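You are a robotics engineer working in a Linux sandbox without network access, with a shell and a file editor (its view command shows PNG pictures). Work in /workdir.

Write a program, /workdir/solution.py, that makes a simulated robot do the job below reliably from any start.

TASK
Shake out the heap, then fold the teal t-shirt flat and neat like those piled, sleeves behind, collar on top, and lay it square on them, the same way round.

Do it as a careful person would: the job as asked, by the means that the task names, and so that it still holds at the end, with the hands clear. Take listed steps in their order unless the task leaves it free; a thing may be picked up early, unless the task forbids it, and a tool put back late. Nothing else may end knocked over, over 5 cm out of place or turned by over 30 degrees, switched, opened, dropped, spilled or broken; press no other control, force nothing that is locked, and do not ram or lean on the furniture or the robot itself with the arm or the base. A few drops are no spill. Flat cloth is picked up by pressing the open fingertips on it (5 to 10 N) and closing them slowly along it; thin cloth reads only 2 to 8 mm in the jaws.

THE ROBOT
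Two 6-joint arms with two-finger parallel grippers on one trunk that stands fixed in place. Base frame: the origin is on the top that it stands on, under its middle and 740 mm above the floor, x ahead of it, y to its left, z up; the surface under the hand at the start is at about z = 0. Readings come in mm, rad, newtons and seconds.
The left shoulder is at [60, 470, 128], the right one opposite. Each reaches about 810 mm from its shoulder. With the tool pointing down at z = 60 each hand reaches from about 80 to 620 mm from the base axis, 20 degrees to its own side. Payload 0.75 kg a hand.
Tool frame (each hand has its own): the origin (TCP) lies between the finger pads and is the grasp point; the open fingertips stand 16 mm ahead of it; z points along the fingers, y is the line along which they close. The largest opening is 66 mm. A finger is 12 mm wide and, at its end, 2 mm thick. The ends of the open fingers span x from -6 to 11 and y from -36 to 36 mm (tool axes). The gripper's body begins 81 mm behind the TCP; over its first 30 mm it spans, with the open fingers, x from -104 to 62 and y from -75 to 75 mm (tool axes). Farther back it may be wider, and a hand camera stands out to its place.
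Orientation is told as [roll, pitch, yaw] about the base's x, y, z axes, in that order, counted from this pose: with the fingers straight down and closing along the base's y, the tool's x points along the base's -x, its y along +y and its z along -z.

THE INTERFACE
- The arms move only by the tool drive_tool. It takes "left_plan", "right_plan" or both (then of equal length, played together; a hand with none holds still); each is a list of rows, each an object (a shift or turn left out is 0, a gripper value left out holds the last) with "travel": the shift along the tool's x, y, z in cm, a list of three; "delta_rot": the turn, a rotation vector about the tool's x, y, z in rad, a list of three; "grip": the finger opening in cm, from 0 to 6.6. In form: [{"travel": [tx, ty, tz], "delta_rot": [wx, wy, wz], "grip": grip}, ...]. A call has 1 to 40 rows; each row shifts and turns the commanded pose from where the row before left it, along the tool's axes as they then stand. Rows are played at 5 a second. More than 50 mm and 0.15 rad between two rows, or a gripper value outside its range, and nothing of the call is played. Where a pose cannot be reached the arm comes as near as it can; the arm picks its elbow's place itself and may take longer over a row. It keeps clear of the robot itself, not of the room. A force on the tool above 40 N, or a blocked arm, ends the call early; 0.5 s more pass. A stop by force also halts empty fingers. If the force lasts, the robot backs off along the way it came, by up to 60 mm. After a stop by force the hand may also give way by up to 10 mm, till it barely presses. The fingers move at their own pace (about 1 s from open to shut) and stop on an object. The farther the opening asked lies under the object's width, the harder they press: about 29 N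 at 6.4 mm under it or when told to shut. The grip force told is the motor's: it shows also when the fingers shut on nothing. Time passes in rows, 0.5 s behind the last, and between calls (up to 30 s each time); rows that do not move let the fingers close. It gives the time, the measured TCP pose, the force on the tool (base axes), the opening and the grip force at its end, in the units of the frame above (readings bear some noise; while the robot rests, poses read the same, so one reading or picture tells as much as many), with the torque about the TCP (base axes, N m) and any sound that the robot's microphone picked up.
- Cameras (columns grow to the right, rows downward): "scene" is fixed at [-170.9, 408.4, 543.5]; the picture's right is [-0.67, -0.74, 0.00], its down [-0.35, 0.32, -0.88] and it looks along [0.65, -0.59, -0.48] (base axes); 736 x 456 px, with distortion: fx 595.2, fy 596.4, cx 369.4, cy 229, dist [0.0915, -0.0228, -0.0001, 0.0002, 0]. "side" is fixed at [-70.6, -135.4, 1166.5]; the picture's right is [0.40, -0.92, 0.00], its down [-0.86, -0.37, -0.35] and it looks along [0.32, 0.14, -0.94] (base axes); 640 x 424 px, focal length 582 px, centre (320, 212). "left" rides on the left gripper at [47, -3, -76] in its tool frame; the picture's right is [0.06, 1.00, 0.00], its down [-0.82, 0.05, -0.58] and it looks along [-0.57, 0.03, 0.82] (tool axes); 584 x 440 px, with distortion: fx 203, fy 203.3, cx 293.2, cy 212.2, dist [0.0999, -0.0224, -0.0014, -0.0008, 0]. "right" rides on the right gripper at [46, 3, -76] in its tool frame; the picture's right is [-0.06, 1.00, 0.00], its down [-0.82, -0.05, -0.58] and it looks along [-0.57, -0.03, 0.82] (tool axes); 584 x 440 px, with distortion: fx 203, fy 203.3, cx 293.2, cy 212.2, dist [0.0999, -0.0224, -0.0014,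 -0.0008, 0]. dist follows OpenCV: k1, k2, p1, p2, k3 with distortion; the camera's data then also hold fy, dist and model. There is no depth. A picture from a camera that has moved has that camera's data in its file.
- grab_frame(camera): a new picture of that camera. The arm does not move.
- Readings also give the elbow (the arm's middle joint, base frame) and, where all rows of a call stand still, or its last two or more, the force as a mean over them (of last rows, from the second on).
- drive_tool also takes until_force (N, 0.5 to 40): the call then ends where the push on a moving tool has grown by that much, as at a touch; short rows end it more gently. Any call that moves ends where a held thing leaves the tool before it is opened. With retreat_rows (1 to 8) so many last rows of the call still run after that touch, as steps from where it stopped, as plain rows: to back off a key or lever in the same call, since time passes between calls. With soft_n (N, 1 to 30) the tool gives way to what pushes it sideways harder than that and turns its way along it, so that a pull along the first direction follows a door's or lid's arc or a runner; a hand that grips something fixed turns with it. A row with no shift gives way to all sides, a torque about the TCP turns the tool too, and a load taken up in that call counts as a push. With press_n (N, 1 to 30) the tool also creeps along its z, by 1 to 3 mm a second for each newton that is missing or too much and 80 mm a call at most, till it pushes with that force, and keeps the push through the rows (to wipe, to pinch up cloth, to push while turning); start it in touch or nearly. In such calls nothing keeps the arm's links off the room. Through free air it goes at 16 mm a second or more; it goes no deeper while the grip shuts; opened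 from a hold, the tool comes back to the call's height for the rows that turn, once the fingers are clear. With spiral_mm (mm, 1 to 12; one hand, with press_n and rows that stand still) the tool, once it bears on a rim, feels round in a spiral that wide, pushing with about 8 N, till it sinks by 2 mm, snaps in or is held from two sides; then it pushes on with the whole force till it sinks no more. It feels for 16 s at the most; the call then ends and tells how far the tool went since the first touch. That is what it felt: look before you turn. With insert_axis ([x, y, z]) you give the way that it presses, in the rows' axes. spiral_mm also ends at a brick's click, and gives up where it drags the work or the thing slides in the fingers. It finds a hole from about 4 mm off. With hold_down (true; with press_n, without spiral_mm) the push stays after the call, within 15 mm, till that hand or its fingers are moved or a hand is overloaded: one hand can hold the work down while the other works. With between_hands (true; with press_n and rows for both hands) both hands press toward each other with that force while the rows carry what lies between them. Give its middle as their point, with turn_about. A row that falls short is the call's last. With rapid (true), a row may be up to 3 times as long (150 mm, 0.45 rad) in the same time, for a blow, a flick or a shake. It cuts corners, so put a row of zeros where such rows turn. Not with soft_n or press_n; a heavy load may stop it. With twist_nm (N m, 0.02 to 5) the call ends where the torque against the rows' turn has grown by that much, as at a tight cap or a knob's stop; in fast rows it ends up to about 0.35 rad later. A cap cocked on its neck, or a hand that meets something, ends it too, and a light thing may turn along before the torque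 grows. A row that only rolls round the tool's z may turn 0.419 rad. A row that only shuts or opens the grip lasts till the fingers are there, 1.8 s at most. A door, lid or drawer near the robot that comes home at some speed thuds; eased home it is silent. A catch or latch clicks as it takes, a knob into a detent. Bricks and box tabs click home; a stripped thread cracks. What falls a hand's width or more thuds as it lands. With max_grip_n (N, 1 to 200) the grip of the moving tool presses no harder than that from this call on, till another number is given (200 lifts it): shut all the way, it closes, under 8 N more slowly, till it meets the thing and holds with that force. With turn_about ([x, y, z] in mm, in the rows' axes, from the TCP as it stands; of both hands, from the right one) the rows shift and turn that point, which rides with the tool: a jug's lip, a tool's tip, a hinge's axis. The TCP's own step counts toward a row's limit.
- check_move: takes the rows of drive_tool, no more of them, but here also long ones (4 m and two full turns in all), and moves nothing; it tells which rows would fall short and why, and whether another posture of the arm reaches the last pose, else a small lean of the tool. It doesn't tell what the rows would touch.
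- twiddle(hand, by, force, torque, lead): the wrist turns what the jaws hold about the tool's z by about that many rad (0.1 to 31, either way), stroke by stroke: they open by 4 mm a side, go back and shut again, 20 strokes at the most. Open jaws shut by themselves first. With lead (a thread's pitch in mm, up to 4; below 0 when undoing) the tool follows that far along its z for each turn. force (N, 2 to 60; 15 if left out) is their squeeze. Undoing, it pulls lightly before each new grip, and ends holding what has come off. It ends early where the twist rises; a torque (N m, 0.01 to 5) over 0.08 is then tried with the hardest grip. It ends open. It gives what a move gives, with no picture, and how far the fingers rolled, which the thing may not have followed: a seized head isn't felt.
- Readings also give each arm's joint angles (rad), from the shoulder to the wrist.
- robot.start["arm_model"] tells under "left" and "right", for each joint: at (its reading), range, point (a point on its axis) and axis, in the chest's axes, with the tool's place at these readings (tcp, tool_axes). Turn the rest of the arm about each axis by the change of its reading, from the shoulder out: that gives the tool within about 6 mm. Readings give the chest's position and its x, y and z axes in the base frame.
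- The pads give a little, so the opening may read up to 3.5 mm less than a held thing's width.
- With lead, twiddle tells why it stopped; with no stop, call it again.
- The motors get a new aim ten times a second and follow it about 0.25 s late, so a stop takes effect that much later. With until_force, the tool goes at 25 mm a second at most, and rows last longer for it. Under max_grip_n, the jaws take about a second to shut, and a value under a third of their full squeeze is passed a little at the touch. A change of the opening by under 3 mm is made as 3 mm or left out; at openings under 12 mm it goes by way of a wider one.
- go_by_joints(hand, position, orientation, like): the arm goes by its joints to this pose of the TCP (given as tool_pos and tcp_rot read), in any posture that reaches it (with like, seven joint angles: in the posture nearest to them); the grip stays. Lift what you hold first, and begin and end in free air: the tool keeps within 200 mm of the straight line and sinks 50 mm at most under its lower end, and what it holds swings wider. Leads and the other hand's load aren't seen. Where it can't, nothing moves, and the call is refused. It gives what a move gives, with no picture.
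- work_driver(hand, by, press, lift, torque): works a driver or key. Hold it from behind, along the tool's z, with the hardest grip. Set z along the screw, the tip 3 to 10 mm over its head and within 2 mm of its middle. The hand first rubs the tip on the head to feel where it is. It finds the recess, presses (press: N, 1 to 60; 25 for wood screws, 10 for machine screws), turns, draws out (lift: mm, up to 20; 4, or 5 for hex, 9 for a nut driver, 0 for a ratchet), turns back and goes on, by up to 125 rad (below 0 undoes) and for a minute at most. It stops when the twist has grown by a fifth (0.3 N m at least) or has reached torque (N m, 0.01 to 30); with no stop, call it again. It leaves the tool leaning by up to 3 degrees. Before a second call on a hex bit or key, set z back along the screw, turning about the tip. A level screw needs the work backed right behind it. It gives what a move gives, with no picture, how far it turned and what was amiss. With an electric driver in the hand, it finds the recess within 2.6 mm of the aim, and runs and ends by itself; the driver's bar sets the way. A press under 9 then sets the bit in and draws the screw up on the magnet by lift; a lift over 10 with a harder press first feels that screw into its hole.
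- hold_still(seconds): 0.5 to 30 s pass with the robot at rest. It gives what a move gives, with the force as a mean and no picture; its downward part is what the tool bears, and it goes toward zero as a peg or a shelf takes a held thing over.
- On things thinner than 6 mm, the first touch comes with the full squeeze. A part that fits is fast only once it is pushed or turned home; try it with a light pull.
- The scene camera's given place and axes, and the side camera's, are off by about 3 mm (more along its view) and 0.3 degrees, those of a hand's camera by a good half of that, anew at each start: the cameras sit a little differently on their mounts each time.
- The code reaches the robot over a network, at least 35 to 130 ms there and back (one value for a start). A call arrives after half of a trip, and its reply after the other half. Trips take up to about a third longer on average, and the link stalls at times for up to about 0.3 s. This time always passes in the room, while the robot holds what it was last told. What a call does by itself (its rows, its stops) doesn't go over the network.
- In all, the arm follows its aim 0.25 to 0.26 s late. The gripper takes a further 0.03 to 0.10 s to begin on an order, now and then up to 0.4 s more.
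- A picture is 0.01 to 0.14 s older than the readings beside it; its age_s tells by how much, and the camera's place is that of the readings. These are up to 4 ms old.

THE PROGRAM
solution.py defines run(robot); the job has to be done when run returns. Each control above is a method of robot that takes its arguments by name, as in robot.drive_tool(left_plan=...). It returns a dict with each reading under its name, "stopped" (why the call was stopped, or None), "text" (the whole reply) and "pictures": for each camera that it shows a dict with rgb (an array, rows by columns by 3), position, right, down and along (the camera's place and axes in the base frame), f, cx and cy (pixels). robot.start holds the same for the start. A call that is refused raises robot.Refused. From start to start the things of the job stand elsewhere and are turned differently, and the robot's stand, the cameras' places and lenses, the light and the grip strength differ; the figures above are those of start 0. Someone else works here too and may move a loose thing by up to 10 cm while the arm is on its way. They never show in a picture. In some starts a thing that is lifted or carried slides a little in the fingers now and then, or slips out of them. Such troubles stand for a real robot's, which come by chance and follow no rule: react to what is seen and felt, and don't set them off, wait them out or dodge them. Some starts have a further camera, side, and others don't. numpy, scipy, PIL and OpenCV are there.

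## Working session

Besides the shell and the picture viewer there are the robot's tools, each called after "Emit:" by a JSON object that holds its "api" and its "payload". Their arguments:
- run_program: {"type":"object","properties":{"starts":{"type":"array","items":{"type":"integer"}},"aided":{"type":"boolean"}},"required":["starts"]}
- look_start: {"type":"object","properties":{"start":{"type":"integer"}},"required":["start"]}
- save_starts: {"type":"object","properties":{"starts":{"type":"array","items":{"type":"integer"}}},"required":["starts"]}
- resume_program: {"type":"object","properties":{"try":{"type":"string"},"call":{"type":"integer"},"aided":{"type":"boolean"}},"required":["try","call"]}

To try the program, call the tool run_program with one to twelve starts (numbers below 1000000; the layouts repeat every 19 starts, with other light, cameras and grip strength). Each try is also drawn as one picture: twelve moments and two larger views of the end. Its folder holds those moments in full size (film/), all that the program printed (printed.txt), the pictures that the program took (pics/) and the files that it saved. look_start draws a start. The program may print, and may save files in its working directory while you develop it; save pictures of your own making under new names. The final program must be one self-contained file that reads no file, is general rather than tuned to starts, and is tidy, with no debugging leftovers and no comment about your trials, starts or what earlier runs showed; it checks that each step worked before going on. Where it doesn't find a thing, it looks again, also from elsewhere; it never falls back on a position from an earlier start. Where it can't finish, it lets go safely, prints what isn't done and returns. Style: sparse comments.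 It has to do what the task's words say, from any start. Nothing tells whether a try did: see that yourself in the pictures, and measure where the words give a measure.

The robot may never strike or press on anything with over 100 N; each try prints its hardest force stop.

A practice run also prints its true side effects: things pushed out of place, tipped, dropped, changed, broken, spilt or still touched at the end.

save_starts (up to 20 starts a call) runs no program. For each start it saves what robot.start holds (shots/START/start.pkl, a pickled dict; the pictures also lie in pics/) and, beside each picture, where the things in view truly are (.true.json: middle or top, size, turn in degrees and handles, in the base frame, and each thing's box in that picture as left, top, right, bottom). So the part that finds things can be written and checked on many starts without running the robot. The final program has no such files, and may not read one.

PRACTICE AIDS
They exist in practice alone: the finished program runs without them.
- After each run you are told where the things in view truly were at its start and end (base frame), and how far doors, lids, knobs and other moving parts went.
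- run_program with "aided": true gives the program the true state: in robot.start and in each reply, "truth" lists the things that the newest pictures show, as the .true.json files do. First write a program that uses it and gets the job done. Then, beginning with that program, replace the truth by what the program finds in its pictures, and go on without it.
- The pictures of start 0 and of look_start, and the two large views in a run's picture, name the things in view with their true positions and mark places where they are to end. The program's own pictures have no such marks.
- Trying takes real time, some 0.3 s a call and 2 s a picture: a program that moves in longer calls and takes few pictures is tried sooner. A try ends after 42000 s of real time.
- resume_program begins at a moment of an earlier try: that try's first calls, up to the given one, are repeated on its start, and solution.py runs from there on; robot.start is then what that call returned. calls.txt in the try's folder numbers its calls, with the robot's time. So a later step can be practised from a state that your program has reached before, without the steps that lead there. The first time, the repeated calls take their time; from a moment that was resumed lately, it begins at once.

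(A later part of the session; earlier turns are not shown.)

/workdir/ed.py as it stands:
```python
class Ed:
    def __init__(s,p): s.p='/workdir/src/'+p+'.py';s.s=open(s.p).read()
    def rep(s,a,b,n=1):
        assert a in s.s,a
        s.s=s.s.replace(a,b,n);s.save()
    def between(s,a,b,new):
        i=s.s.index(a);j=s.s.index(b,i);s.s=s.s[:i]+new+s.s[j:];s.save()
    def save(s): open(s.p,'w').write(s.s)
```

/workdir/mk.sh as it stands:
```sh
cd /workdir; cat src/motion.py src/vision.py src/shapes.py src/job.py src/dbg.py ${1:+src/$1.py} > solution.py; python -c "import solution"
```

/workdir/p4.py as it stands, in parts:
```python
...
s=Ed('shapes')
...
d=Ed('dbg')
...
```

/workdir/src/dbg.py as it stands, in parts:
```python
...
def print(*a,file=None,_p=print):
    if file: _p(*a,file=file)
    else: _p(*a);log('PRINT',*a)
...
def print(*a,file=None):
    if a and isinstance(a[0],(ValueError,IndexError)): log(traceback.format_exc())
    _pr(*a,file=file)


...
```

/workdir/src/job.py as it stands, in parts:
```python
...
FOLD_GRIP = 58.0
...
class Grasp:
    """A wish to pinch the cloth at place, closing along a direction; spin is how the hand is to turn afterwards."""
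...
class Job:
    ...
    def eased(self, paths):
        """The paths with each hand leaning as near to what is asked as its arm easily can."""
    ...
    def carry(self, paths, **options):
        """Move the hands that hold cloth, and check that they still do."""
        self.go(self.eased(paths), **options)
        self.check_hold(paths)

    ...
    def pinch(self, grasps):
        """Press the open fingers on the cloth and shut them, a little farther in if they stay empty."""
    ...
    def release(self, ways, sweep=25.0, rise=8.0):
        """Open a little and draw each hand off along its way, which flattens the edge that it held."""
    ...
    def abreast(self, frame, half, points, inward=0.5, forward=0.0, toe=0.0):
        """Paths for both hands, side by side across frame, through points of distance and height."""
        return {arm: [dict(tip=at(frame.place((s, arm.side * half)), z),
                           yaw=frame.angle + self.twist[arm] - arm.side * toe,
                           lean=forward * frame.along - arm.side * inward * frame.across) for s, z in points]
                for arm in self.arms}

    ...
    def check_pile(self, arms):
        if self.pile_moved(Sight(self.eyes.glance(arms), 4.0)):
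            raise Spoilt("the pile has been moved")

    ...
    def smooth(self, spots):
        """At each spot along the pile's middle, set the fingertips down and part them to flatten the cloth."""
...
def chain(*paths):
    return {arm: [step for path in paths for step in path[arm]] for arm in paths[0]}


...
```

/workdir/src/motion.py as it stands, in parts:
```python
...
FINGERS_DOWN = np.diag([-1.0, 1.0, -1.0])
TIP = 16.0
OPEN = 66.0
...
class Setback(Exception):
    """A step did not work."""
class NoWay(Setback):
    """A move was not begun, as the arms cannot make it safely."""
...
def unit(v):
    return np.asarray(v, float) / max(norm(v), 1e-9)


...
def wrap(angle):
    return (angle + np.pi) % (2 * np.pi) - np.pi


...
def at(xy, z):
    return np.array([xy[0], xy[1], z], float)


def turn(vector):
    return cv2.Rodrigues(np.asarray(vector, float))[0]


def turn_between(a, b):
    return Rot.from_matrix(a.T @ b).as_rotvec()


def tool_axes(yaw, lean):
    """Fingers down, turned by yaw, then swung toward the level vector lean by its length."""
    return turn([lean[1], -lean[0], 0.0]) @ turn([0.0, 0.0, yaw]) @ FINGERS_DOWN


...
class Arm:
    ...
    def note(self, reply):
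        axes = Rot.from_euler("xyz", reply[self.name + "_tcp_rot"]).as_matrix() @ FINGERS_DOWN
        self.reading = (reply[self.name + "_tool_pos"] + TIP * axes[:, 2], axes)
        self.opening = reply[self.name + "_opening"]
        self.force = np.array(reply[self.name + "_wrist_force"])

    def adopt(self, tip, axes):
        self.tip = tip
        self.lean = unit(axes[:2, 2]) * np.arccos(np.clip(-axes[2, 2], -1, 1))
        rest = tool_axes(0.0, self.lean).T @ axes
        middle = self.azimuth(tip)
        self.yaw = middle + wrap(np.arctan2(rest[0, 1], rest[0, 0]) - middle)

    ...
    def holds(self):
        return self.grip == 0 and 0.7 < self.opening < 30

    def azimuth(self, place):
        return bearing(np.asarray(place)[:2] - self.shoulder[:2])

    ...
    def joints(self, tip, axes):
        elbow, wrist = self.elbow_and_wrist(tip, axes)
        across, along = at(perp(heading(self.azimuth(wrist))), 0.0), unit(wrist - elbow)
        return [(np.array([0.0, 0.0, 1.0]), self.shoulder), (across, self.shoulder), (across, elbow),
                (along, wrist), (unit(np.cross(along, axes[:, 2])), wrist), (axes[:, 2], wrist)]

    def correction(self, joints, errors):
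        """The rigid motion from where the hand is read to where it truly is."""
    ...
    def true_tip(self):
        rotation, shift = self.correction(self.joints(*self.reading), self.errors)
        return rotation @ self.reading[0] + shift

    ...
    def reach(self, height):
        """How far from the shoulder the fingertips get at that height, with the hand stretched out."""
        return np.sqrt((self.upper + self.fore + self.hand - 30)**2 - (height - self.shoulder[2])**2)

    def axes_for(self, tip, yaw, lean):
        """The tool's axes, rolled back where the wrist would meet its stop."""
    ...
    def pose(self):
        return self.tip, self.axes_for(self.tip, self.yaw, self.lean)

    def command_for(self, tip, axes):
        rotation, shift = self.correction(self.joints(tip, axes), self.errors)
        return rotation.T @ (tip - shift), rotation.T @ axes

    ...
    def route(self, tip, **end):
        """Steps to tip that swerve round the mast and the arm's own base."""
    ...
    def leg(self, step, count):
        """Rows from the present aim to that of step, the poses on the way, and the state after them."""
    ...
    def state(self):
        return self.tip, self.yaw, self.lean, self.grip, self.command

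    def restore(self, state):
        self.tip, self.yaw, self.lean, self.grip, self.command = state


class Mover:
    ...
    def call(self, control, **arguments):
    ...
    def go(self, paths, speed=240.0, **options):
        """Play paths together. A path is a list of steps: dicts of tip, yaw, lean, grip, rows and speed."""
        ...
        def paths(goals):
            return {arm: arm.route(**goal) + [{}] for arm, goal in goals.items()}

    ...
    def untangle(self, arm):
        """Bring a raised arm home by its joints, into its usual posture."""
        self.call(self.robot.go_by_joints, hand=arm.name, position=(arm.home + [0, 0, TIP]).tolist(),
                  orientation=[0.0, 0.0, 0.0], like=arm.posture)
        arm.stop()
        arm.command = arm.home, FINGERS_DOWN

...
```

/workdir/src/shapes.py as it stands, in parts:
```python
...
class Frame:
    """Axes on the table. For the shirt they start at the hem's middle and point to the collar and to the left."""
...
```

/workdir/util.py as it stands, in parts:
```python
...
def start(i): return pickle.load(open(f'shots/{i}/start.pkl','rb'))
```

```bash
cd /workdir; sed -n '296,335p;750,790p' runs/039_start99/log.txt | cut -c1-250; python fi.py 1.1 6 '039_start*' | cut -c1-110
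```

```text
  go 206 t324 real 4262  | l [290. 410. 300.] e [-6.  3. -5.] F [ 8. -3.  6.] o 66.0 | r [318. -22. 135.] e [ 17.  -6. -16.] F [ -8. -16.  -3.] o 65.5
  reg 36(2,0.3)
  go 209 t326 real 4273  | r [318. -22.  40.] e [ 14.  -4. -13.] F [0. 1. 5.] o 65.5
  go 210 t327 real 4306  | r [318. -22.  -4.] e [10.  1. 12.] F [ 3.  2. 21.] o 65.5
  go 211 t331 real 4399  | r [318. -22.  -4.] e [12.  2. 11.] F [ 2. -3. 17.] o 7.7
  go 212 t334 real 4474  | r [424. -40. 290.] e [  6.  -1. -25.] F [10. 11.  3.] o 7.2
  go 213 t340 real 4617  | r [ 450. -489.  295.] e [-13.  -3. -17.] F [13.  0.  4.] o 6.7
  reg 43(4,1.5)
  go 216 t345 real 4728  | r [ 220. -474.   51.] e [-16.   8.   3.] F [-0. -2. 10.] o 7.4
  TEXT 217 6 rows stopped in row 2 (right hand): the arm was blocked (arm near the robot's body); the commanded pose is now the measured one
  go 217 t346 real 4762 stopped in row 2 (right hand): the arm was blocked (arm near the robot's body); the comman | r [ 200. -466.   52.] e [0. 0. 0.] F [2. 1. 0.] o 27.8
  go 218 t348 real 4804  | r [ 200. -466.  150.] e [-0. -1. -4.] F [ 1.  1. -5.] o 28.3
> smooth call 218 [[-20, -65, -80]]
< plan_grasps [{right:{yaw:-0.07, lean:[0. 0.], grip:12.00}}, 0.15]
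  go 219 t351 real 4857  | r [ 319. -481.  140.] e [-3. -1. -1.] F [-8.  2. -2.] o 12.5
  go 220 t353 real 4893  | r [ 319. -481.   43.] e [ 3. -2.  8.] F [-4. -0. 26.] o 12.5
  go 221 t356 real 4980  | r [ 319. -481.  140.] e [-2. -0. -6.] F [ 3.  1. -6.] o 66.0
< plan_grasps [{right:{yaw:-0.07, lean:[0. 0.], grip:12.00}}, 0.12]
  go 222 t357 real 4995  | r [ 364. -484.  140.] e [-4.  0. -1.] F [-8.  1. -1.] o 11.8
  go 223 t359 real 5019  | r [ 364. -484.   43.] e [ 0. -1.  3.] F [-1. -1. 11.] o 11.8
  go 224 t362 real 5074  | r [ 364. -484.  140.] e [-2.  2. -8.] F [ 1. -1. -6.] o 65.5
< plan_grasps [{right:{yaw:-0.07, lean:[0. 0.], grip:12.00}}, 0.12]
  go 225 t364 real 5093  | r [ 379. -485.  140.] e [-3.  1. -1.] F [-8. -0. -4.] o 12.2
  go 226 t365 real 5121  | r [ 379. -485.   43.] e [ 1. -1.  3.] F [-0. -0.  9.] o 12.2
  go 227 t369 real 5179  | r [ 379. -485.  140.] e [-2.  0. -9.] F [ 3.  0. -6.] o 66.0
> review call 227 []
> faults call 227 []
> view_closely call 227 [[ 299.4 -479.5]]
  go 228 t371 real 5207  | r [ 239. -533.  290.] e [ 1. -0. -7.] F [ 1. -1. -6.] o 66.0
  reg 157(6,2.8)
  go 231 t375 real 5259  | r [ 275. -424.  290.] e [-1. -1. -2.] F [-3. -3. -6.] o 66.0
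< view_closely 4 views
  dump 18 close calls 233
  reg 68(1,0.9)
  go 234 t379 real 5308  | r [ 248. -536.  250.] e [3. 0. 1.] F [ 0. -1.  5.] o 66.0
< faults [True, [it hangs over the pile's edge, something sticks out]]
  dump 19 final calls 236
PRINT The shirt on the pile is not neat: it hangs over the pile's edge; something sticks out
> take_off call 236 []
> pinch call 236 [{right:G([ 389.4 -440.4],176,sp 0.0)}]
  dump 38 close calls 540
< find_pile 4 views
> pinch call 540 [{right:G([305.3 -13.9],-5,sp -2.0)}]
< plan_grasps [{right:{yaw:1.48, lean:[0. 0.], grip:66.00}}, 3.62]
  reg 60(1,1.6)
  go 541 t860 real 9032  | l [290. 410. 300.] e [-3.  3.  7.] F [ 8. -4.  7.] o 66.0 | r [305. -14. 135.] e [ 2. -1. -7.] F [ -7. -16.  -5.] o 66.0
  reg 37(1,0.5)
  go 544 t862 real 9037  | r [305. -14.  40.] e [ 3. -1. -2.] F [0. 2. 3.] o 66.0
  go 545 t863 real 9049  | r [305. -14.  -4.] e [ 4.  3. 12.] F [ 0.  1. 19.] o 65.8
  go 546 t866 real 9104  | r [305. -14.  -4.] e [14.  0. 11.] F [ 6.  6. 17.] o 7.7
  go 547 t869 real 9144  | r [412. -23. 290.] e [ -2.   6. -21.] F [15. 20.  9.] o 6.7
  go 548 t876 real 9223  | r [ 450. -489.  296.] e [-1.  1. -7.] F [-3.  0. -5.] o 6.2
  reg 62(5,2.1)
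  go 551 t881 real 9305  | r [ 220. -474.   52.] e [4. 2. 2.] F [-1. -2.  7.] o 6.7
  go 552 t883 real 9336  | r [ 190. -472.  162.] e [-4.  1. -7.] F [ 2. -1. -5.] o 27.8
> smooth call 552 [[-20, -65, -80]]
< plan_grasps [{right:{yaw:-0.07, lean:[0. 0.], grip:12.00}}, 0.15]
  go 553 t886 real 9343  | r [ 319. -481.  140.] e [-4.  2. -4.] F [-6.  1. -2.] o 11.8
  go 554 t888 real 9357  | r [ 319. -481.   44.] e [2. 1. 9.] F [-7. -0. 39.] o 12.0
  TEXT 555 10 rows stopped in row 1 (right hand): the force on the tool passed its limit at 42 N (the readings are from after the stop); the commanded pose is now the measured one
  go 555 t889 real 9374 stopped in row 1 (right hand): the force on the tool passed its limit at 42 N (the reading | r [ 323. -478.   55.] e [0. 0. 0.] F [3. 1. 4.] o 45.6
  SETBACK smooth stopped in row 1 (right hand): the force on the tool passed its limit at 42 N (the readings are from after the stop)
PRINT stopped in row 1 (right hand): the force on the tool passed its limit at 42 N (the readings are from after the stop)
> review call 555 []
> faults call 555 []
> view_closely call 555 [[ 299.2 -479.3]]
  go 556 t890 real 9390  | r [ 323. -478.  130.] e [-4. -1. -8.] F [ 1. -0. -6.] o 66.0
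  go 557 t892 real 9392  | r [ 239. -533.  290.] e [ 2. -1. -6.] F [ 1.  1. -5.] o 66.0
  reg 155(5,2.5)
  go 560 t896 real 9397  | r [ 275. -424.  290.] e [-3.  0. -4.] F [-3. -2. -5.] o 66.0
< view_closely 4 views
  dump 39 close calls 562
  reg 71(0,0.8)
  go 563 t900 real 9401  | r [ 248. -536.  250.] e [ 1.  1. -0.] F [-0.  1.  5.] o 66.0
< faults [True, [something sticks out, its front is pleated]]
  dump 40 final calls 565
PRINT The shirt on the pile is not neat: something sticks out; its front is pleated
< review True
  reg 116(5,2.6)
  go 566 t905 real 9408  | l [290. 410. 300.] e [-4.  4.  7.] F [0. 1. 0.] o 66.0 | r [ 290. -410.  300.] e [-0. -1. -3.] F [-6. -3. -7.] o 66.0
039 105 c12 f-1 l0 r8 median f-5 l-1 r3 fl 29 -3 z71 a0.98 [[138.0, -188.0], [118.0, 92.0], [3.0, -171.0]]
039 106 c1 f11 l-2 r0 median f3 l-7 r-6 fl 9 4 z71 a0.94 [[120.0, -188.0], [116.0, 76.0], [-9.0, -163.0]]
039 111 c2 f11 l2 r14 median f9 l0 r1 fl 4 -1 z71 a0.91 [[183.0, -180.0], [111.0, 156.0], [64.0, -204.0]]
039 113 c1 f-0 l6 r-1 median f-1 l1 r-10 fl 4 8 z70 a0.98 [[123.0, -204.0], [130.0, 118.0], [-4.0, -192.0]]
039 115 c4 f10 l7 r12 median f4 l2 r3 fl -0 6 z66 a0.83 [[249.0, -131.0], [187.0, 193.0], [256.0, -128.0]]
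039 115 c-2 f14 l10 r14 median f9 l-5 r6 fl -10 -16 z65 a0.86 [[247.0, -137.0], [194.0, 188.0], [253.0, -133.0
039 97 c9 f11 l6 r4 median f6 l2 r-0 fl 10 -8 z66 a0.91 [[235.0, -123.0], [106.0, 182.0], [168.0, -168.0]]
039 98 c4 f16 l0 r16 median f0 l-4 r10 fl 4 -14 z64 a0.86 [[260.0, -71.0], [92.0, 210.0], [233.0, -101.0]]
039 100 c-6 f16 l-0 r1 median f10 l-11 r-5 fl -8 -4 z74 a0.88 [[8.0, -186.0], [126.0, 18.0], [-61.0, -139.0]]
039 102 c2 f3 l-5 r-0 median f1 l-7 r-4 fl 9 -5 z70 a0.95 [[249.0, -57.0], [1.0, 191.0], [165.0, -141.0]]
039 110 c-20 f27 l-4 r-8 median f20 l-5 r-11 fl -7 -6 z71 a0.96 [[-118.0, 138.0], [-99.0, -90.0], [-48.0, 144.
039 110 c-18 f25 l2 r-1 median f16 l-10 r-8 fl -4 -4 z69 a0.97 [[-111.0, 140.0], [-99.0, -89.0], [-42.0, 153.0
039 95 c1 f7 l-4 r-4 median f2 l-8 r-11 fl 9 4 z66 a0.85 [[187.0, -173.0], [141.0, 151.0], [108.0, -213.0]]
039 95 c18 f1 l2 r1 median f-5 l-1 r-3 fl 22 -2 z64 a0.92 [[189.0, -177.0], [139.0, 153.0], [109.0, -209.0]]
039 99 c-22 f24 l8 r3 median f20 l-9 r-5 fl -8 -5 z72 a0.94 [[-102.0, -102.0], [-55.0, 105.0], [-89.0, -111.0]
039 99 c-16 f19 l2 r5 median f17 l-6 r-10 fl -2 1 z69 a0.82 [[-101.0, -103.0], [-56.0, 107.0], [-91.0, -109.0]
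```

View /workdir/v/a.png

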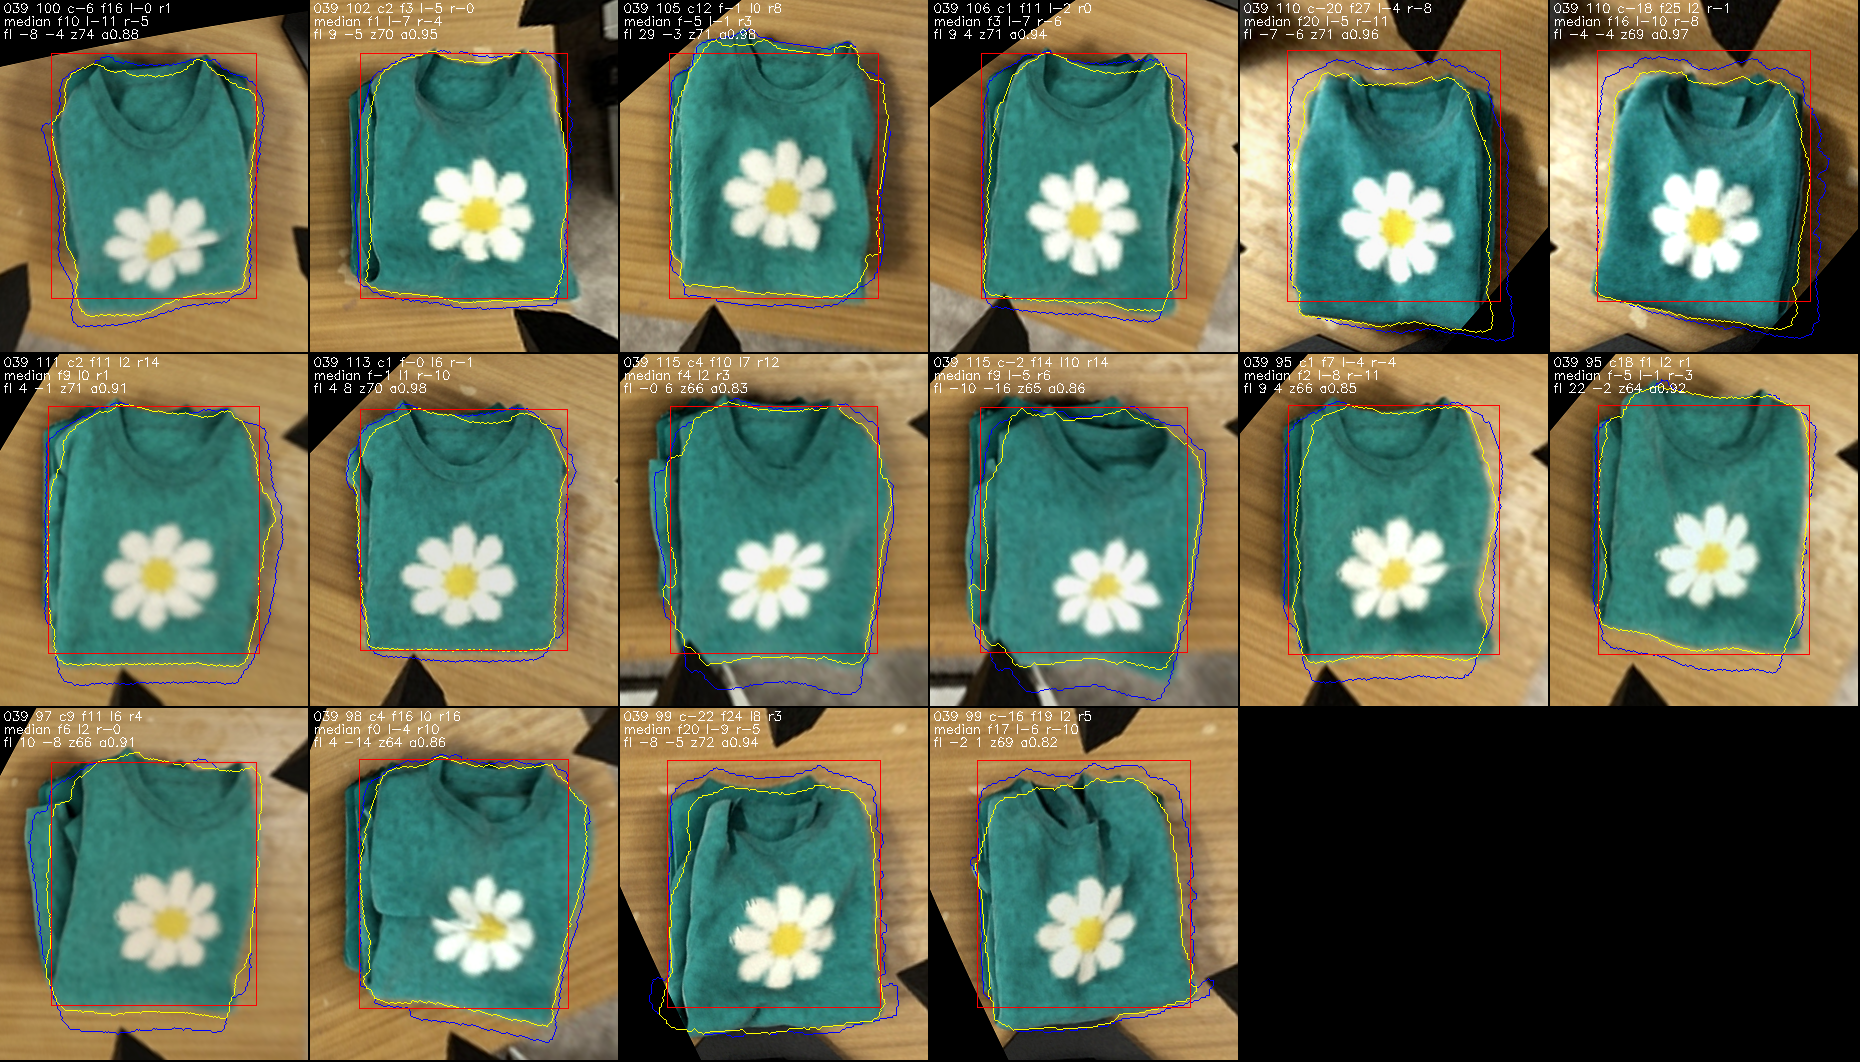

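```bash
cd /workdir; cat > /tmp/p1.py <<'EOF'
import sys; sys.path.insert(0,'/workdir')
from ed import Ed
m=Ed('motion')
m.rep('''        self.posture = list(start[name + "_joint angles"])
        self.errors = np.zeros(9)
        self.mount = np.zeros(6)
        self.note(start)
''','''        self.errors = np.zeros(9)
        self.mount = np.zeros(6)
        self.note(start)
        self.usual_angles = self.angles
''')
m.rep('''        self.opening = reply[self.name + "_opening"]
''','''        self.angles = list(reply[self.name + "_joint angles"])
        self.opening = reply[self.name + "_opening"]
''')
m.between('    def adopt(self, tip, axes):','    def holds(self):','''    def adopt(self, tip, axes):
        """Take this as the commanded pose, and aim at where it brings the hand."""
        self.command = tip, axes
        rotation, shift = self.correction(self.joints(tip, axes), self.errors)
        self.tip, axes = rotation @ tip + shift, rotation @ axes
        self.lean = unit(axes[:2, 2]) * np.arccos(np.clip(-axes[2, 2], -1, 1))
        rest = tool_axes(0.0, self.lean).T @ axes
        middle = self.azimuth(self.tip)
        self.yaw = middle + wrap(np.arctan2(rest[0, 1], rest[0, 0]) - middle)

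    def stop(self):
        """Aim at where the hand stands, which is only about where the robot now holds it."""
        self.adopt(*self.reading)
        self.adrift = True

    def fall_short(self, tip, axes, text):
        """A row that falls short ends its call, and leaves the command as near to it as the arm can come."""
        missed = re.search(self.name + r" hand out of reach.*?short by ([\\d.]+) mm and ([\\d.]+) rad", text)
        if missed:
            tip = tip + float(missed[1]) * unit(self.reading[0] - tip)
            axes = axes @ turn(float(missed[2]) * unit(turn_between(axes, self.reading[1])))
            self.adrift = True
        self.adopt(tip, axes)

''')
m.between('    def leg(self, step, count):','    def state(self):','''    def leg(self, step, count):
        """Rows from the present aim to that of step, the poses and the commands on the way, and the state after them."""
        tip, yaw = np.asarray(step.get("tip", self.tip), float), step.get("yaw", self.yaw)
        lean, grip = np.asarray(step.get("lean", self.lean), float), step.get("grip", self.grip)
        first_tip, first_axes = self.command_for(*self.pose())
        lag, twist = self.command[0] - first_tip, turn_between(first_axes, self.command[1])
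        rows, poses, commands = [], [], [self.command]
        for t in np.arange(1, count + 1) / count:
            place = self.tip + t * (tip - self.tip)
            poses.append((place, self.axes_for(place, self.yaw + t * (yaw - self.yaw), self.lean + t * (lean - self.lean))))
            place, axes = self.command_for(*poses[-1])
            commands.append((place + (1 - t) * lag, axes @ turn((1 - t) * twist)))
            (last_place, last_axes), (place, axes) = commands[-2:]
            travel = place - last_place - TIP * (axes[:, 2] - last_axes[:, 2])
            rows.append({"travel": (last_axes.T @ travel / 10).tolist(),
                         "delta_rot": turn_between(last_axes, axes).tolist(),
                         "grip": float(np.clip(grip, 0, OPEN)) / 10})
        return rows, poses, commands[1:], (tip, yaw, lean, grip, commands[-1])

''')
m.rep('''            for arm, (rows, _, state) in legs.items():
                plans[arm] += rows
                arm.restore(state)
            aims += [(k, {arm: dict(zip(("tip", "yaw", "lean", "grip"), arm.state())) for arm in paths})] * count
''','''            for arm, (rows, _, _, state) in legs.items():
                plans[arm] += rows
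                arm.restore(state)
            aim = {arm: dict(zip(("tip", "yaw", "lean", "grip"), arm.state())) for arm in paths}
            aims += [(k, aim, {arm: leg[2][i] for arm, leg in legs.items()}) for i in range(count)]
''')
m.rep('''            k, aim = aims[min(first + (int(row[1]) - 1 if row else 0), len(aims) - 1)]
            for arm in paths:
                arm.stop()
                arm.grip = aim[arm]["grip"]
''','''            k, aim, commands = aims[min(first + (int(row[1]) - 1 if row else 0), len(aims) - 1)]
            for arm in paths:
                if self.reply["stopped"]:
                    arm.stop()
                else:
                    arm.fall_short(*commands[arm], self.reply["text"])
                arm.grip = aim[arm]["grip"]
''')
m.between('''                except Setback:
                    self.untangle(arm)''','ZZZ','') if 0 else None
i=m.s.index('                except Setback:\n                    self.untangle(arm)')
m.s=m.s[:i]+'''                except Setback:
                    self.by_joints(arm, arm.home, FINGERS_DOWN, arm.usual_angles)
            self.go({arm: [dict(goal, tip=arm.home)] for arm, goal in goals.items()})
            for arm, goal in goals.items():
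                self.go(paths({arm: goal}))
        for arm in goals:
            if arm.adrift:
                attempt(lambda: self.by_joints(arm, *arm.command, arm.angles))

    def by_joints(self, arm, tip, axes, posture):
        """Take a raised hand to that pose by its joints; after this the commanded pose is known exactly."""
        self.call(self.robot.go_by_joints, hand=arm.name, position=(tip - TIP * axes[:, 2]).tolist(),
                  orientation=Rot.from_matrix(axes @ FINGERS_DOWN).as_euler("xyz").tolist(), like=posture)
        if self.reply["stopped"]:
            arm.stop()
            raise Setback(self.reply["stopped"])
        arm.adopt(tip, axes)
        arm.adrift = False

    def settle(self, arms, sag=(-25, 14)):
        """In free air, take what the hands are off their aims as a fault of the commands."""
        for arm in arms:
            error = arm.true_tip() - arm.tip
            error[2] -= np.clip(error[2], *sag)
            arm.command = arm.command[0] + error, arm.command[1]
'''
m.save()
m.rep('''    def call(self, control, **arguments):
        try:
            self.reply = control(**arguments)
        except self.robot.Refused as refusal:
            for arm in self.arms:
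                arm.stop()
            raise Setback(refusal) from None
''','''    def call(self, control, **arguments):
        try:
            self.reply = control(**arguments)
        except self.robot.Refused as refusal:
            raise NoWay(refusal) from None
''')
m.rep('''def norm(v):''','''def attempt(step):
    try:
        step()
    except Setback as setback:
        print(setback)


def norm(v):''')
j=Ed('job')
j.rep('''

def attempt(step):
    try:
        step()
    except Setback as setback:
        print(setback)
''','')
EOF
python /tmp/p1.py; tail -22 src/job.py; grep -n "NoWay" src/*.py; sed -n '/    def go(self/,/    def by_joints/p' src/motion.py
```

```text
        return False


def chain(*paths):
    return {arm: [step for path in paths for step in path[arm]] for arm in paths[0]}


def run(robot):
    job = Job(robot)
    while job.rounds < ROUNDS:
        job.rounds += 1
        try:
            if job.station is None:
                job.survey()
            if job.advance():
                break
        except (Setback, ValueError, IndexError) as setback:
            print(setback)
            attempt(job.recover)
    else:
        print("Not done: the shirt does not lie neatly folded on the pile.")
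    attempt(lambda: job.rest(job.arms))
src/motion.py:24:class NoWay(Setback):
src/motion.py:280:            raise NoWay(refusal) from None
src/motion.py:308:                    raise NoWay("no smooth way for the arm")
src/motion.py:312:                    raise NoWay("an arm would touch the robot")
src/motion.py:328:        except NoWay:
src/motion.py:339:        except NoWay:
    def go(self, paths, speed=240.0, **options):
        """Play paths together. A path is a list of steps: dicts of tip, yaw, lean, grip, rows and speed."""
        before = [arm.state() for arm in self.arms]
        try:
            plans, aims = self.rows_for(paths, speed, options.get("rapid"))
        except NoWay:
            for arm, state in zip(self.arms, before):
                arm.restore(state)
            raise
        size = int(np.ceil(len(aims) / np.ceil(len(aims) / 40)))
        for first in range(0, len(aims), size):
            self.call(self.robot.drive_tool, **options,
                      **{arm.name + "_plan": rows[first:first + size] for arm, rows in plans.items()})
            short = re.search("out of reach.*", self.reply["text"])
            why = self.reply["stopped"] or short and short[0]
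            if not why:
                continue
            row = re.search(r"row (\d+)", why)
            k, aim, commands = aims[min(first + (int(row[1]) - 1 if row else 0), len(aims) - 1)]
            for arm in paths:
                if self.reply["stopped"]:
                    arm.stop()
                else:
                    arm.fall_short(*commands[arm], self.reply["text"])
                arm.grip = aim[arm]["grip"]
            rest = {arm: [aim[arm]] + path[k + 1:] for arm, path in paths.items()}
            # Cloth that only settles in the jaws stops a move too.
            if "left the tool" in why and all(arm.holds() for arm in paths if arm.grip == 0):
                return self.go(rest, speed, **options)
            if not self.reply["stopped"]:
                if any(len(path) > 1 for path in rest.values()):
                    return self.go({arm: [{**path[0], **(path[1:] or [{}])[0]}] + path[2:] for arm, path in rest.items()},
                                   speed, **options)
                if all(norm(arm.tip - aim[arm]["tip"]) < 25 for arm in paths):
                    return
            raise Setback(why.split(";")[0])

    def travel(self, goals):
        """Take empty hands to their goals: straight, or else turning them beside their own shoulders first."""
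        def paths(goals):
            return {arm: arm.route(**goal) + [{}] for arm, goal in goals.items()}

        try:
            self.go(paths(goals))
        except Setback:
            for arm in goals:
                try:
                    self.go(paths({arm: dict(tip=arm.home)}))
                except Setback:
                    self.by_joints(arm, arm.home, FINGERS_DOWN, arm.usual_angles)
            self.go({arm: [dict(goal, tip=arm.home)] for arm, goal in goals.items()})
            for arm, goal in goals.items():
                self.go(paths({arm: goal}))
        for arm in goals:
            if arm.adrift:
                attempt(lambda: self.by_joints(arm, *arm.command, arm.angles))

    def by_joints(self, arm, tip, axes, posture):
```

```bash
cd /workdir; cat > /tmp/p2.py <<'EOF'
import sys; sys.path.insert(0,'/workdir')
from ed import Ed
m=Ed('motion')
m.rep('''            raise NoWay(refusal) from None
''','''            for arm in self.arms:
                arm.stop()
            raise Setback(refusal) from None
''')
m.rep('''                    self.by_joints(arm, arm.home, FINGERS_DOWN, arm.usual_angles)
''','''                    arm.adopt(arm.home, FINGERS_DOWN)
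                    self.anchor(arm, arm.usual_angles)
''')
m.between('''                attempt(lambda: self.by_joints''','    def settle(','''                attempt(lambda: self.anchor(arm, arm.angles))

    def anchor(self, arm, posture):
        """Take a raised hand to its commanded pose by the joints; after this that pose is known exactly."""
        tip, axes = arm.command
        self.call(self.robot.go_by_joints, hand=arm.name, position=(tip - TIP * axes[:, 2]).tolist(),
                  orientation=Rot.from_matrix(axes @ FINGERS_DOWN).as_euler("xyz").tolist(), like=posture)
        if self.reply["stopped"]:
            arm.stop()
            raise Setback(self.reply["stopped"])
        arm.adrift = False

''')
j=Ed('job')
j.rep("np.clip(120 - nearest, 0, 10)","np.clip(120 - nearest, 0, 6)")
j.between('''        lower = chain(self.abreast(aim, FOLD_GRIP, [(-239''','''        return chain(lift, swing), lower''','''        lower = chain(self.abreast(aim, FOLD_GRIP, [(-243, top + 203), (-213, top + 190), (-156, top + 154)]),
                      self.abreast(aim, FOLD_GRIP, [(-98, top + 99)], 0.5, -0.15),
                      self.abreast(aim, FOLD_GRIP, [(-51, top + 44), (-25, top + 18)], 0.5, -0.3))
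''')
j.rep("Frame(aim.place((-239, 0)), aim.angle)","Frame(aim.place((-243, 0)), aim.angle)")
j.between('''        # Far out the hand cannot lean back''','''    def smooth(self''','''        drift = arm.azimuth(aim.place((-36, 0))) - arm.azimuth(spot)
        spin = wrap(aim.angle - packet.angle - drift)

        def path(short):
            return [dict(tip=at(aim.place((s - short, 0)), self.pile.height + z), lean=-lean * aim.along, yaw=yaw)
                    for s, z, lean in ((-263, 260, 0), (-263, 185, 0), (-218, 175, 0), (-158, 140, 0.1), (-103, 90, 0.3),
                                       (-58, 40, 0.6), (-33, 16, 0.6))]

        # A deep pinch raises a ridge that keeps the hanging packet flat.
        self.pinch({arm: Grasp(spot, packet.along, opening=OPEN, spin=spin, leeway=0.0)})
        yaw = arm.yaw + drift + spin
        # A hand that cannot lean back draws the fold along as it lets go, so it has to stop short.
        last = self.eased({arm: path(0)})[arm][-1]
        over, *lower = path(np.clip(36 * (0.56 + arm.axes_for(**last)[:2, 2] @ aim.along), 0, 22))
        self.carry({arm: [dict(tip=at(packet.place((s, 0)), z)) for s, z in ((30, 75), (55, 130), (85, 180), (130, 290))]},
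                   speed=150)
        self.carry({arm: arm.route(**over) + [dict(rows=3)]}, speed=150)
        self.check_pile([arm])
        self.carry({arm: lower}, speed=120)
        self.release({arm: aim.along}, 30)

''')
j.rep('''at(place, self.pile.height + 8), speed=90)]})
            for _ in range(6):''','''at(place, self.pile.height + 22), speed=90)]})
            for _ in range(8):''')
j.rep('''                if arm.force[2] > 6:
                    break
                self.go({arm: [dict(tip=arm.tip - [0, 0, 3])]})''','''                if arm.force[2] > 6:
                    break
                self.go({arm: [dict(tip=arm.tip - [0, 0, 4])]})''')
j.rep("max() > 13,","max() > 14.5,")
j.rep("< 0.85 * pile.flower_area","< 0.83 * pile.flower_area")
EOF
python /tmp/p2.py; ./mk.sh; python rs.py 0.6 10 039_start98
```

```text
(no output)
```

View /workdir/v/a.png

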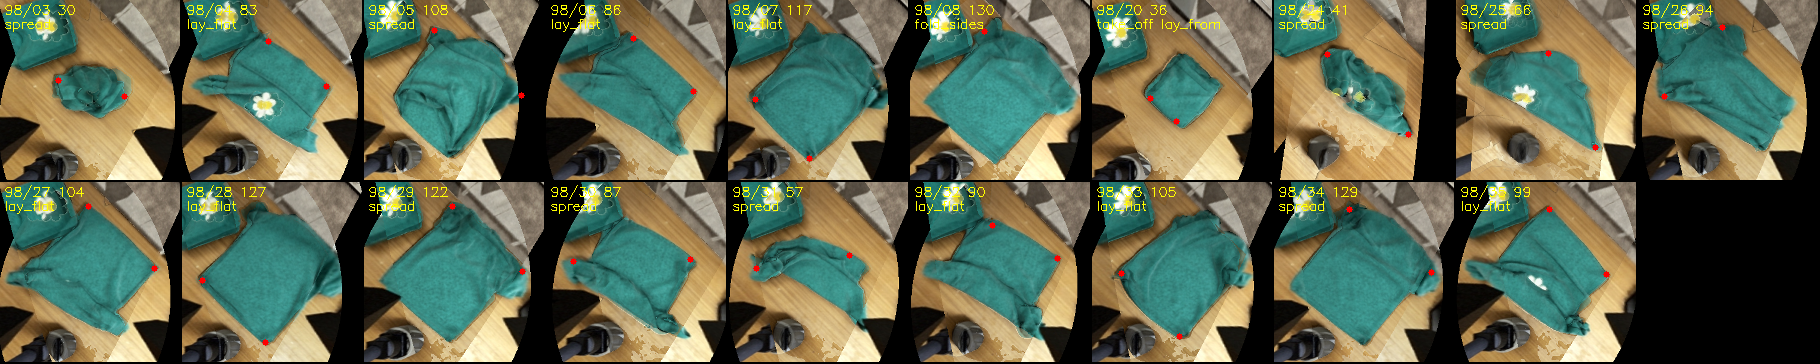

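```bash
cd /workdir; cat dv.py; python dv.py 3 0.75 fit 039_start98/08 039_start98/28 039_start98/29 039_start98/33 039_start98/34 039_start98/07; grep -n "^pile" runs/039_start98/log.txt | cut -c1-200
```

```text
"""dump viewer helpers"""
import pickle,glob,sys,os,importlib.util
import numpy as np,cv2
def lib():
    src=''.join(open(f'/workdir/src/{n}.py').read() for n in ('motion','vision','shapes','job'))
    import types
    m=types.ModuleType('S');exec(compile(src,'S','exec'),m.__dict__);return m
S=lib()
def mk(cls,d):
    if not d: return None
    o=object.__new__(cls);o.__dict__.update(d);return o
def load(f):
    d=pickle.load(open(f,'rb'))
    d['views']=[mk(S.View,dict(v,rgb=np.ascontiguousarray(cv2.imdecode(v['rgb'],1)[...,::-1]))) for v in d['views']]
    d['pile']=mk(S.Pile,d['pile']);d['station']=mk(S.Frame,d['station'])
    return d
def mosaic(views,h,slant=1.3):
    acc=np.zeros(S.MAP_X.shape+(3,));w=np.zeros(S.MAP_X.shape)
    for v in views:
        p=v.plan(h,slant).astype(float)
        k=(p.max(-1)>0)*(0.02+(S.is_teal(p)|v.is_wood(p))*1.0)*(v.focal[0]/v.position[2])**2
        acc+=p*k[...,None];w+=k
    return (acc/np.maximum(w,1e-9)[...,None]).astype(np.uint8)
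class Canvas:
    def __init__(s,img,box=(-150,650,-480,480),z=1.0):
        s.z=z;(u0,v0),(u1,v1)=S.cells([(box[1],box[3]),(box[0],box[2])]).astype(int)
        u0,v0=max(u0,0),max(v0,0);s.o=np.array([u0,v0])
        s.im=cv2.resize(np.ascontiguousarray(img[v0:v1,u0:u1]),None,fx=z,fy=z,interpolation=cv2.INTER_CUBIC);s.sl=(slice(v0,v1),slice(u0,u1))
    def px(s,p): return np.round((S.cells(np.asarray(p)[...,:2])-s.o+.5)*s.z-.5).astype(np.int32)
    def line(s,p,c,closed=True): cv2.polylines(s.im,[s.px(p)],closed,c,1)
    def dot(s,p,c,r=3): cv2.circle(s.im,tuple(int(a) for a in s.px(p)),r,c,-1)
    def mask(s,m,c):
        m=cv2.resize(m[s.sl].astype(np.uint8),s.im.shape[1::-1],interpolation=cv2.INTER_NEAREST)
        cv2.drawContours(s.im,cv2.findContours(m,cv2.RETR_LIST,cv2.CHAIN_APPROX_NONE)[0],-1,c,1)
    def text(s,t,row=0): cv2.putText(s.im,t,(4,14+14*row),0,.45,(255,255,0),1)
def sheet(ims,cols,out='/workdir/v/a.png'):
    h=max(i.shape[0] for i in ims);w=max(i.shape[1] for i in ims)
    ims=[np.pad(i,((0,h-i.shape[0]+2),(0,w-i.shape[1]+2),(0,0))) for i in ims]
    while len(ims)%cols: ims.append(ims[0]*0)
    cv2.imwrite(out,np.vstack([np.hstack(ims[i:i+cols]) for i in range(0,len(ims),cols)])[...,::-1])
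def draw(f,z=1.0,box=(-150,650,-480,480),fit=False):
    d=load(f);h=d['height'];c=Canvas(mosaic(d['views'],h),box,z)
    if 'close' not in f:
        s=S.Sight(d['views'],h,d['pile']);c.mask(s.cloth,(255,0,255))
        if fit and len(s.points):
            m=s.points.mean(0);c=Canvas(mosaic(d['views'],h),(m[0]-fit,m[0]+fit,m[1]-fit,m[1]+fit),z);c.mask(s.cloth,(255,0,255))
    st=os.path.dirname(f)+'/state.pkl'
    if os.path.exists(st) and not fit: c.mask(pickle.load(open(st,'rb'))['table'],(0,0,255))
    if d['pile']: c.line(d['pile'].corners()[[0,2,6,4]],(255,0,0))
    if d['station'] and 'survey' in f: c.line(d['station'].place(S.SHIRT_OUTLINE),(255,255,255))
    c.text(f.split('runs/')[-1][:-4]);return c.im
if __name__=='__main__':
    cols=int(sys.argv[1]);z=float(sys.argv[2]);fit=int(sys.argv[3])
    fs=[f for a in sys.argv[4:] for f in sorted(glob.glob('/workdir/runs/'+a+'*.pkl')) if 'state' not in f]
    sheet([draw(f,z,fit=fit) for f in fs],cols)
21:pile Pile([420.3  84.6],-70.7,225x189x34,fl [435.5  45.1]) station Frame([ 84.8 -20.9],-43.8) (array([ 0.1,  0.3, -0.6, -0.3,  0.5, -1.8]), array([-3.4, -0. ,  0.3])) (array([ 0.1, -0.2,  0.9, -0.3Traceback (most recent call last):
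  File "/workdir/dv.py", line 53, in <module>
    cols=int(sys.argv[1]);z=float(sys.argv[2]);fit=int(sys.argv[3])
                                                   ~~~^^^^^^^^^^^^^
ValueError: invalid literal for int() with base 10: 'fit'
```

View /workdir/v/a.png

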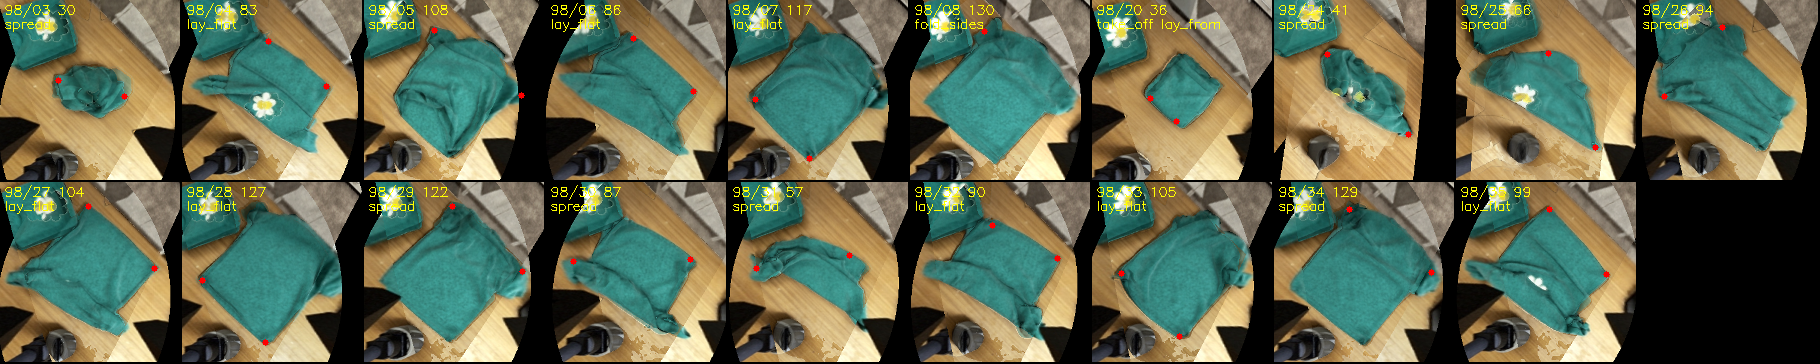

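```bash
cd /workdir; python dv.py 3 1.7 340 039_start98/08 039_start98/28 039_start98/29 039_start98/33 039_start98/34 039_start98/07
```

```text
(no output)
```

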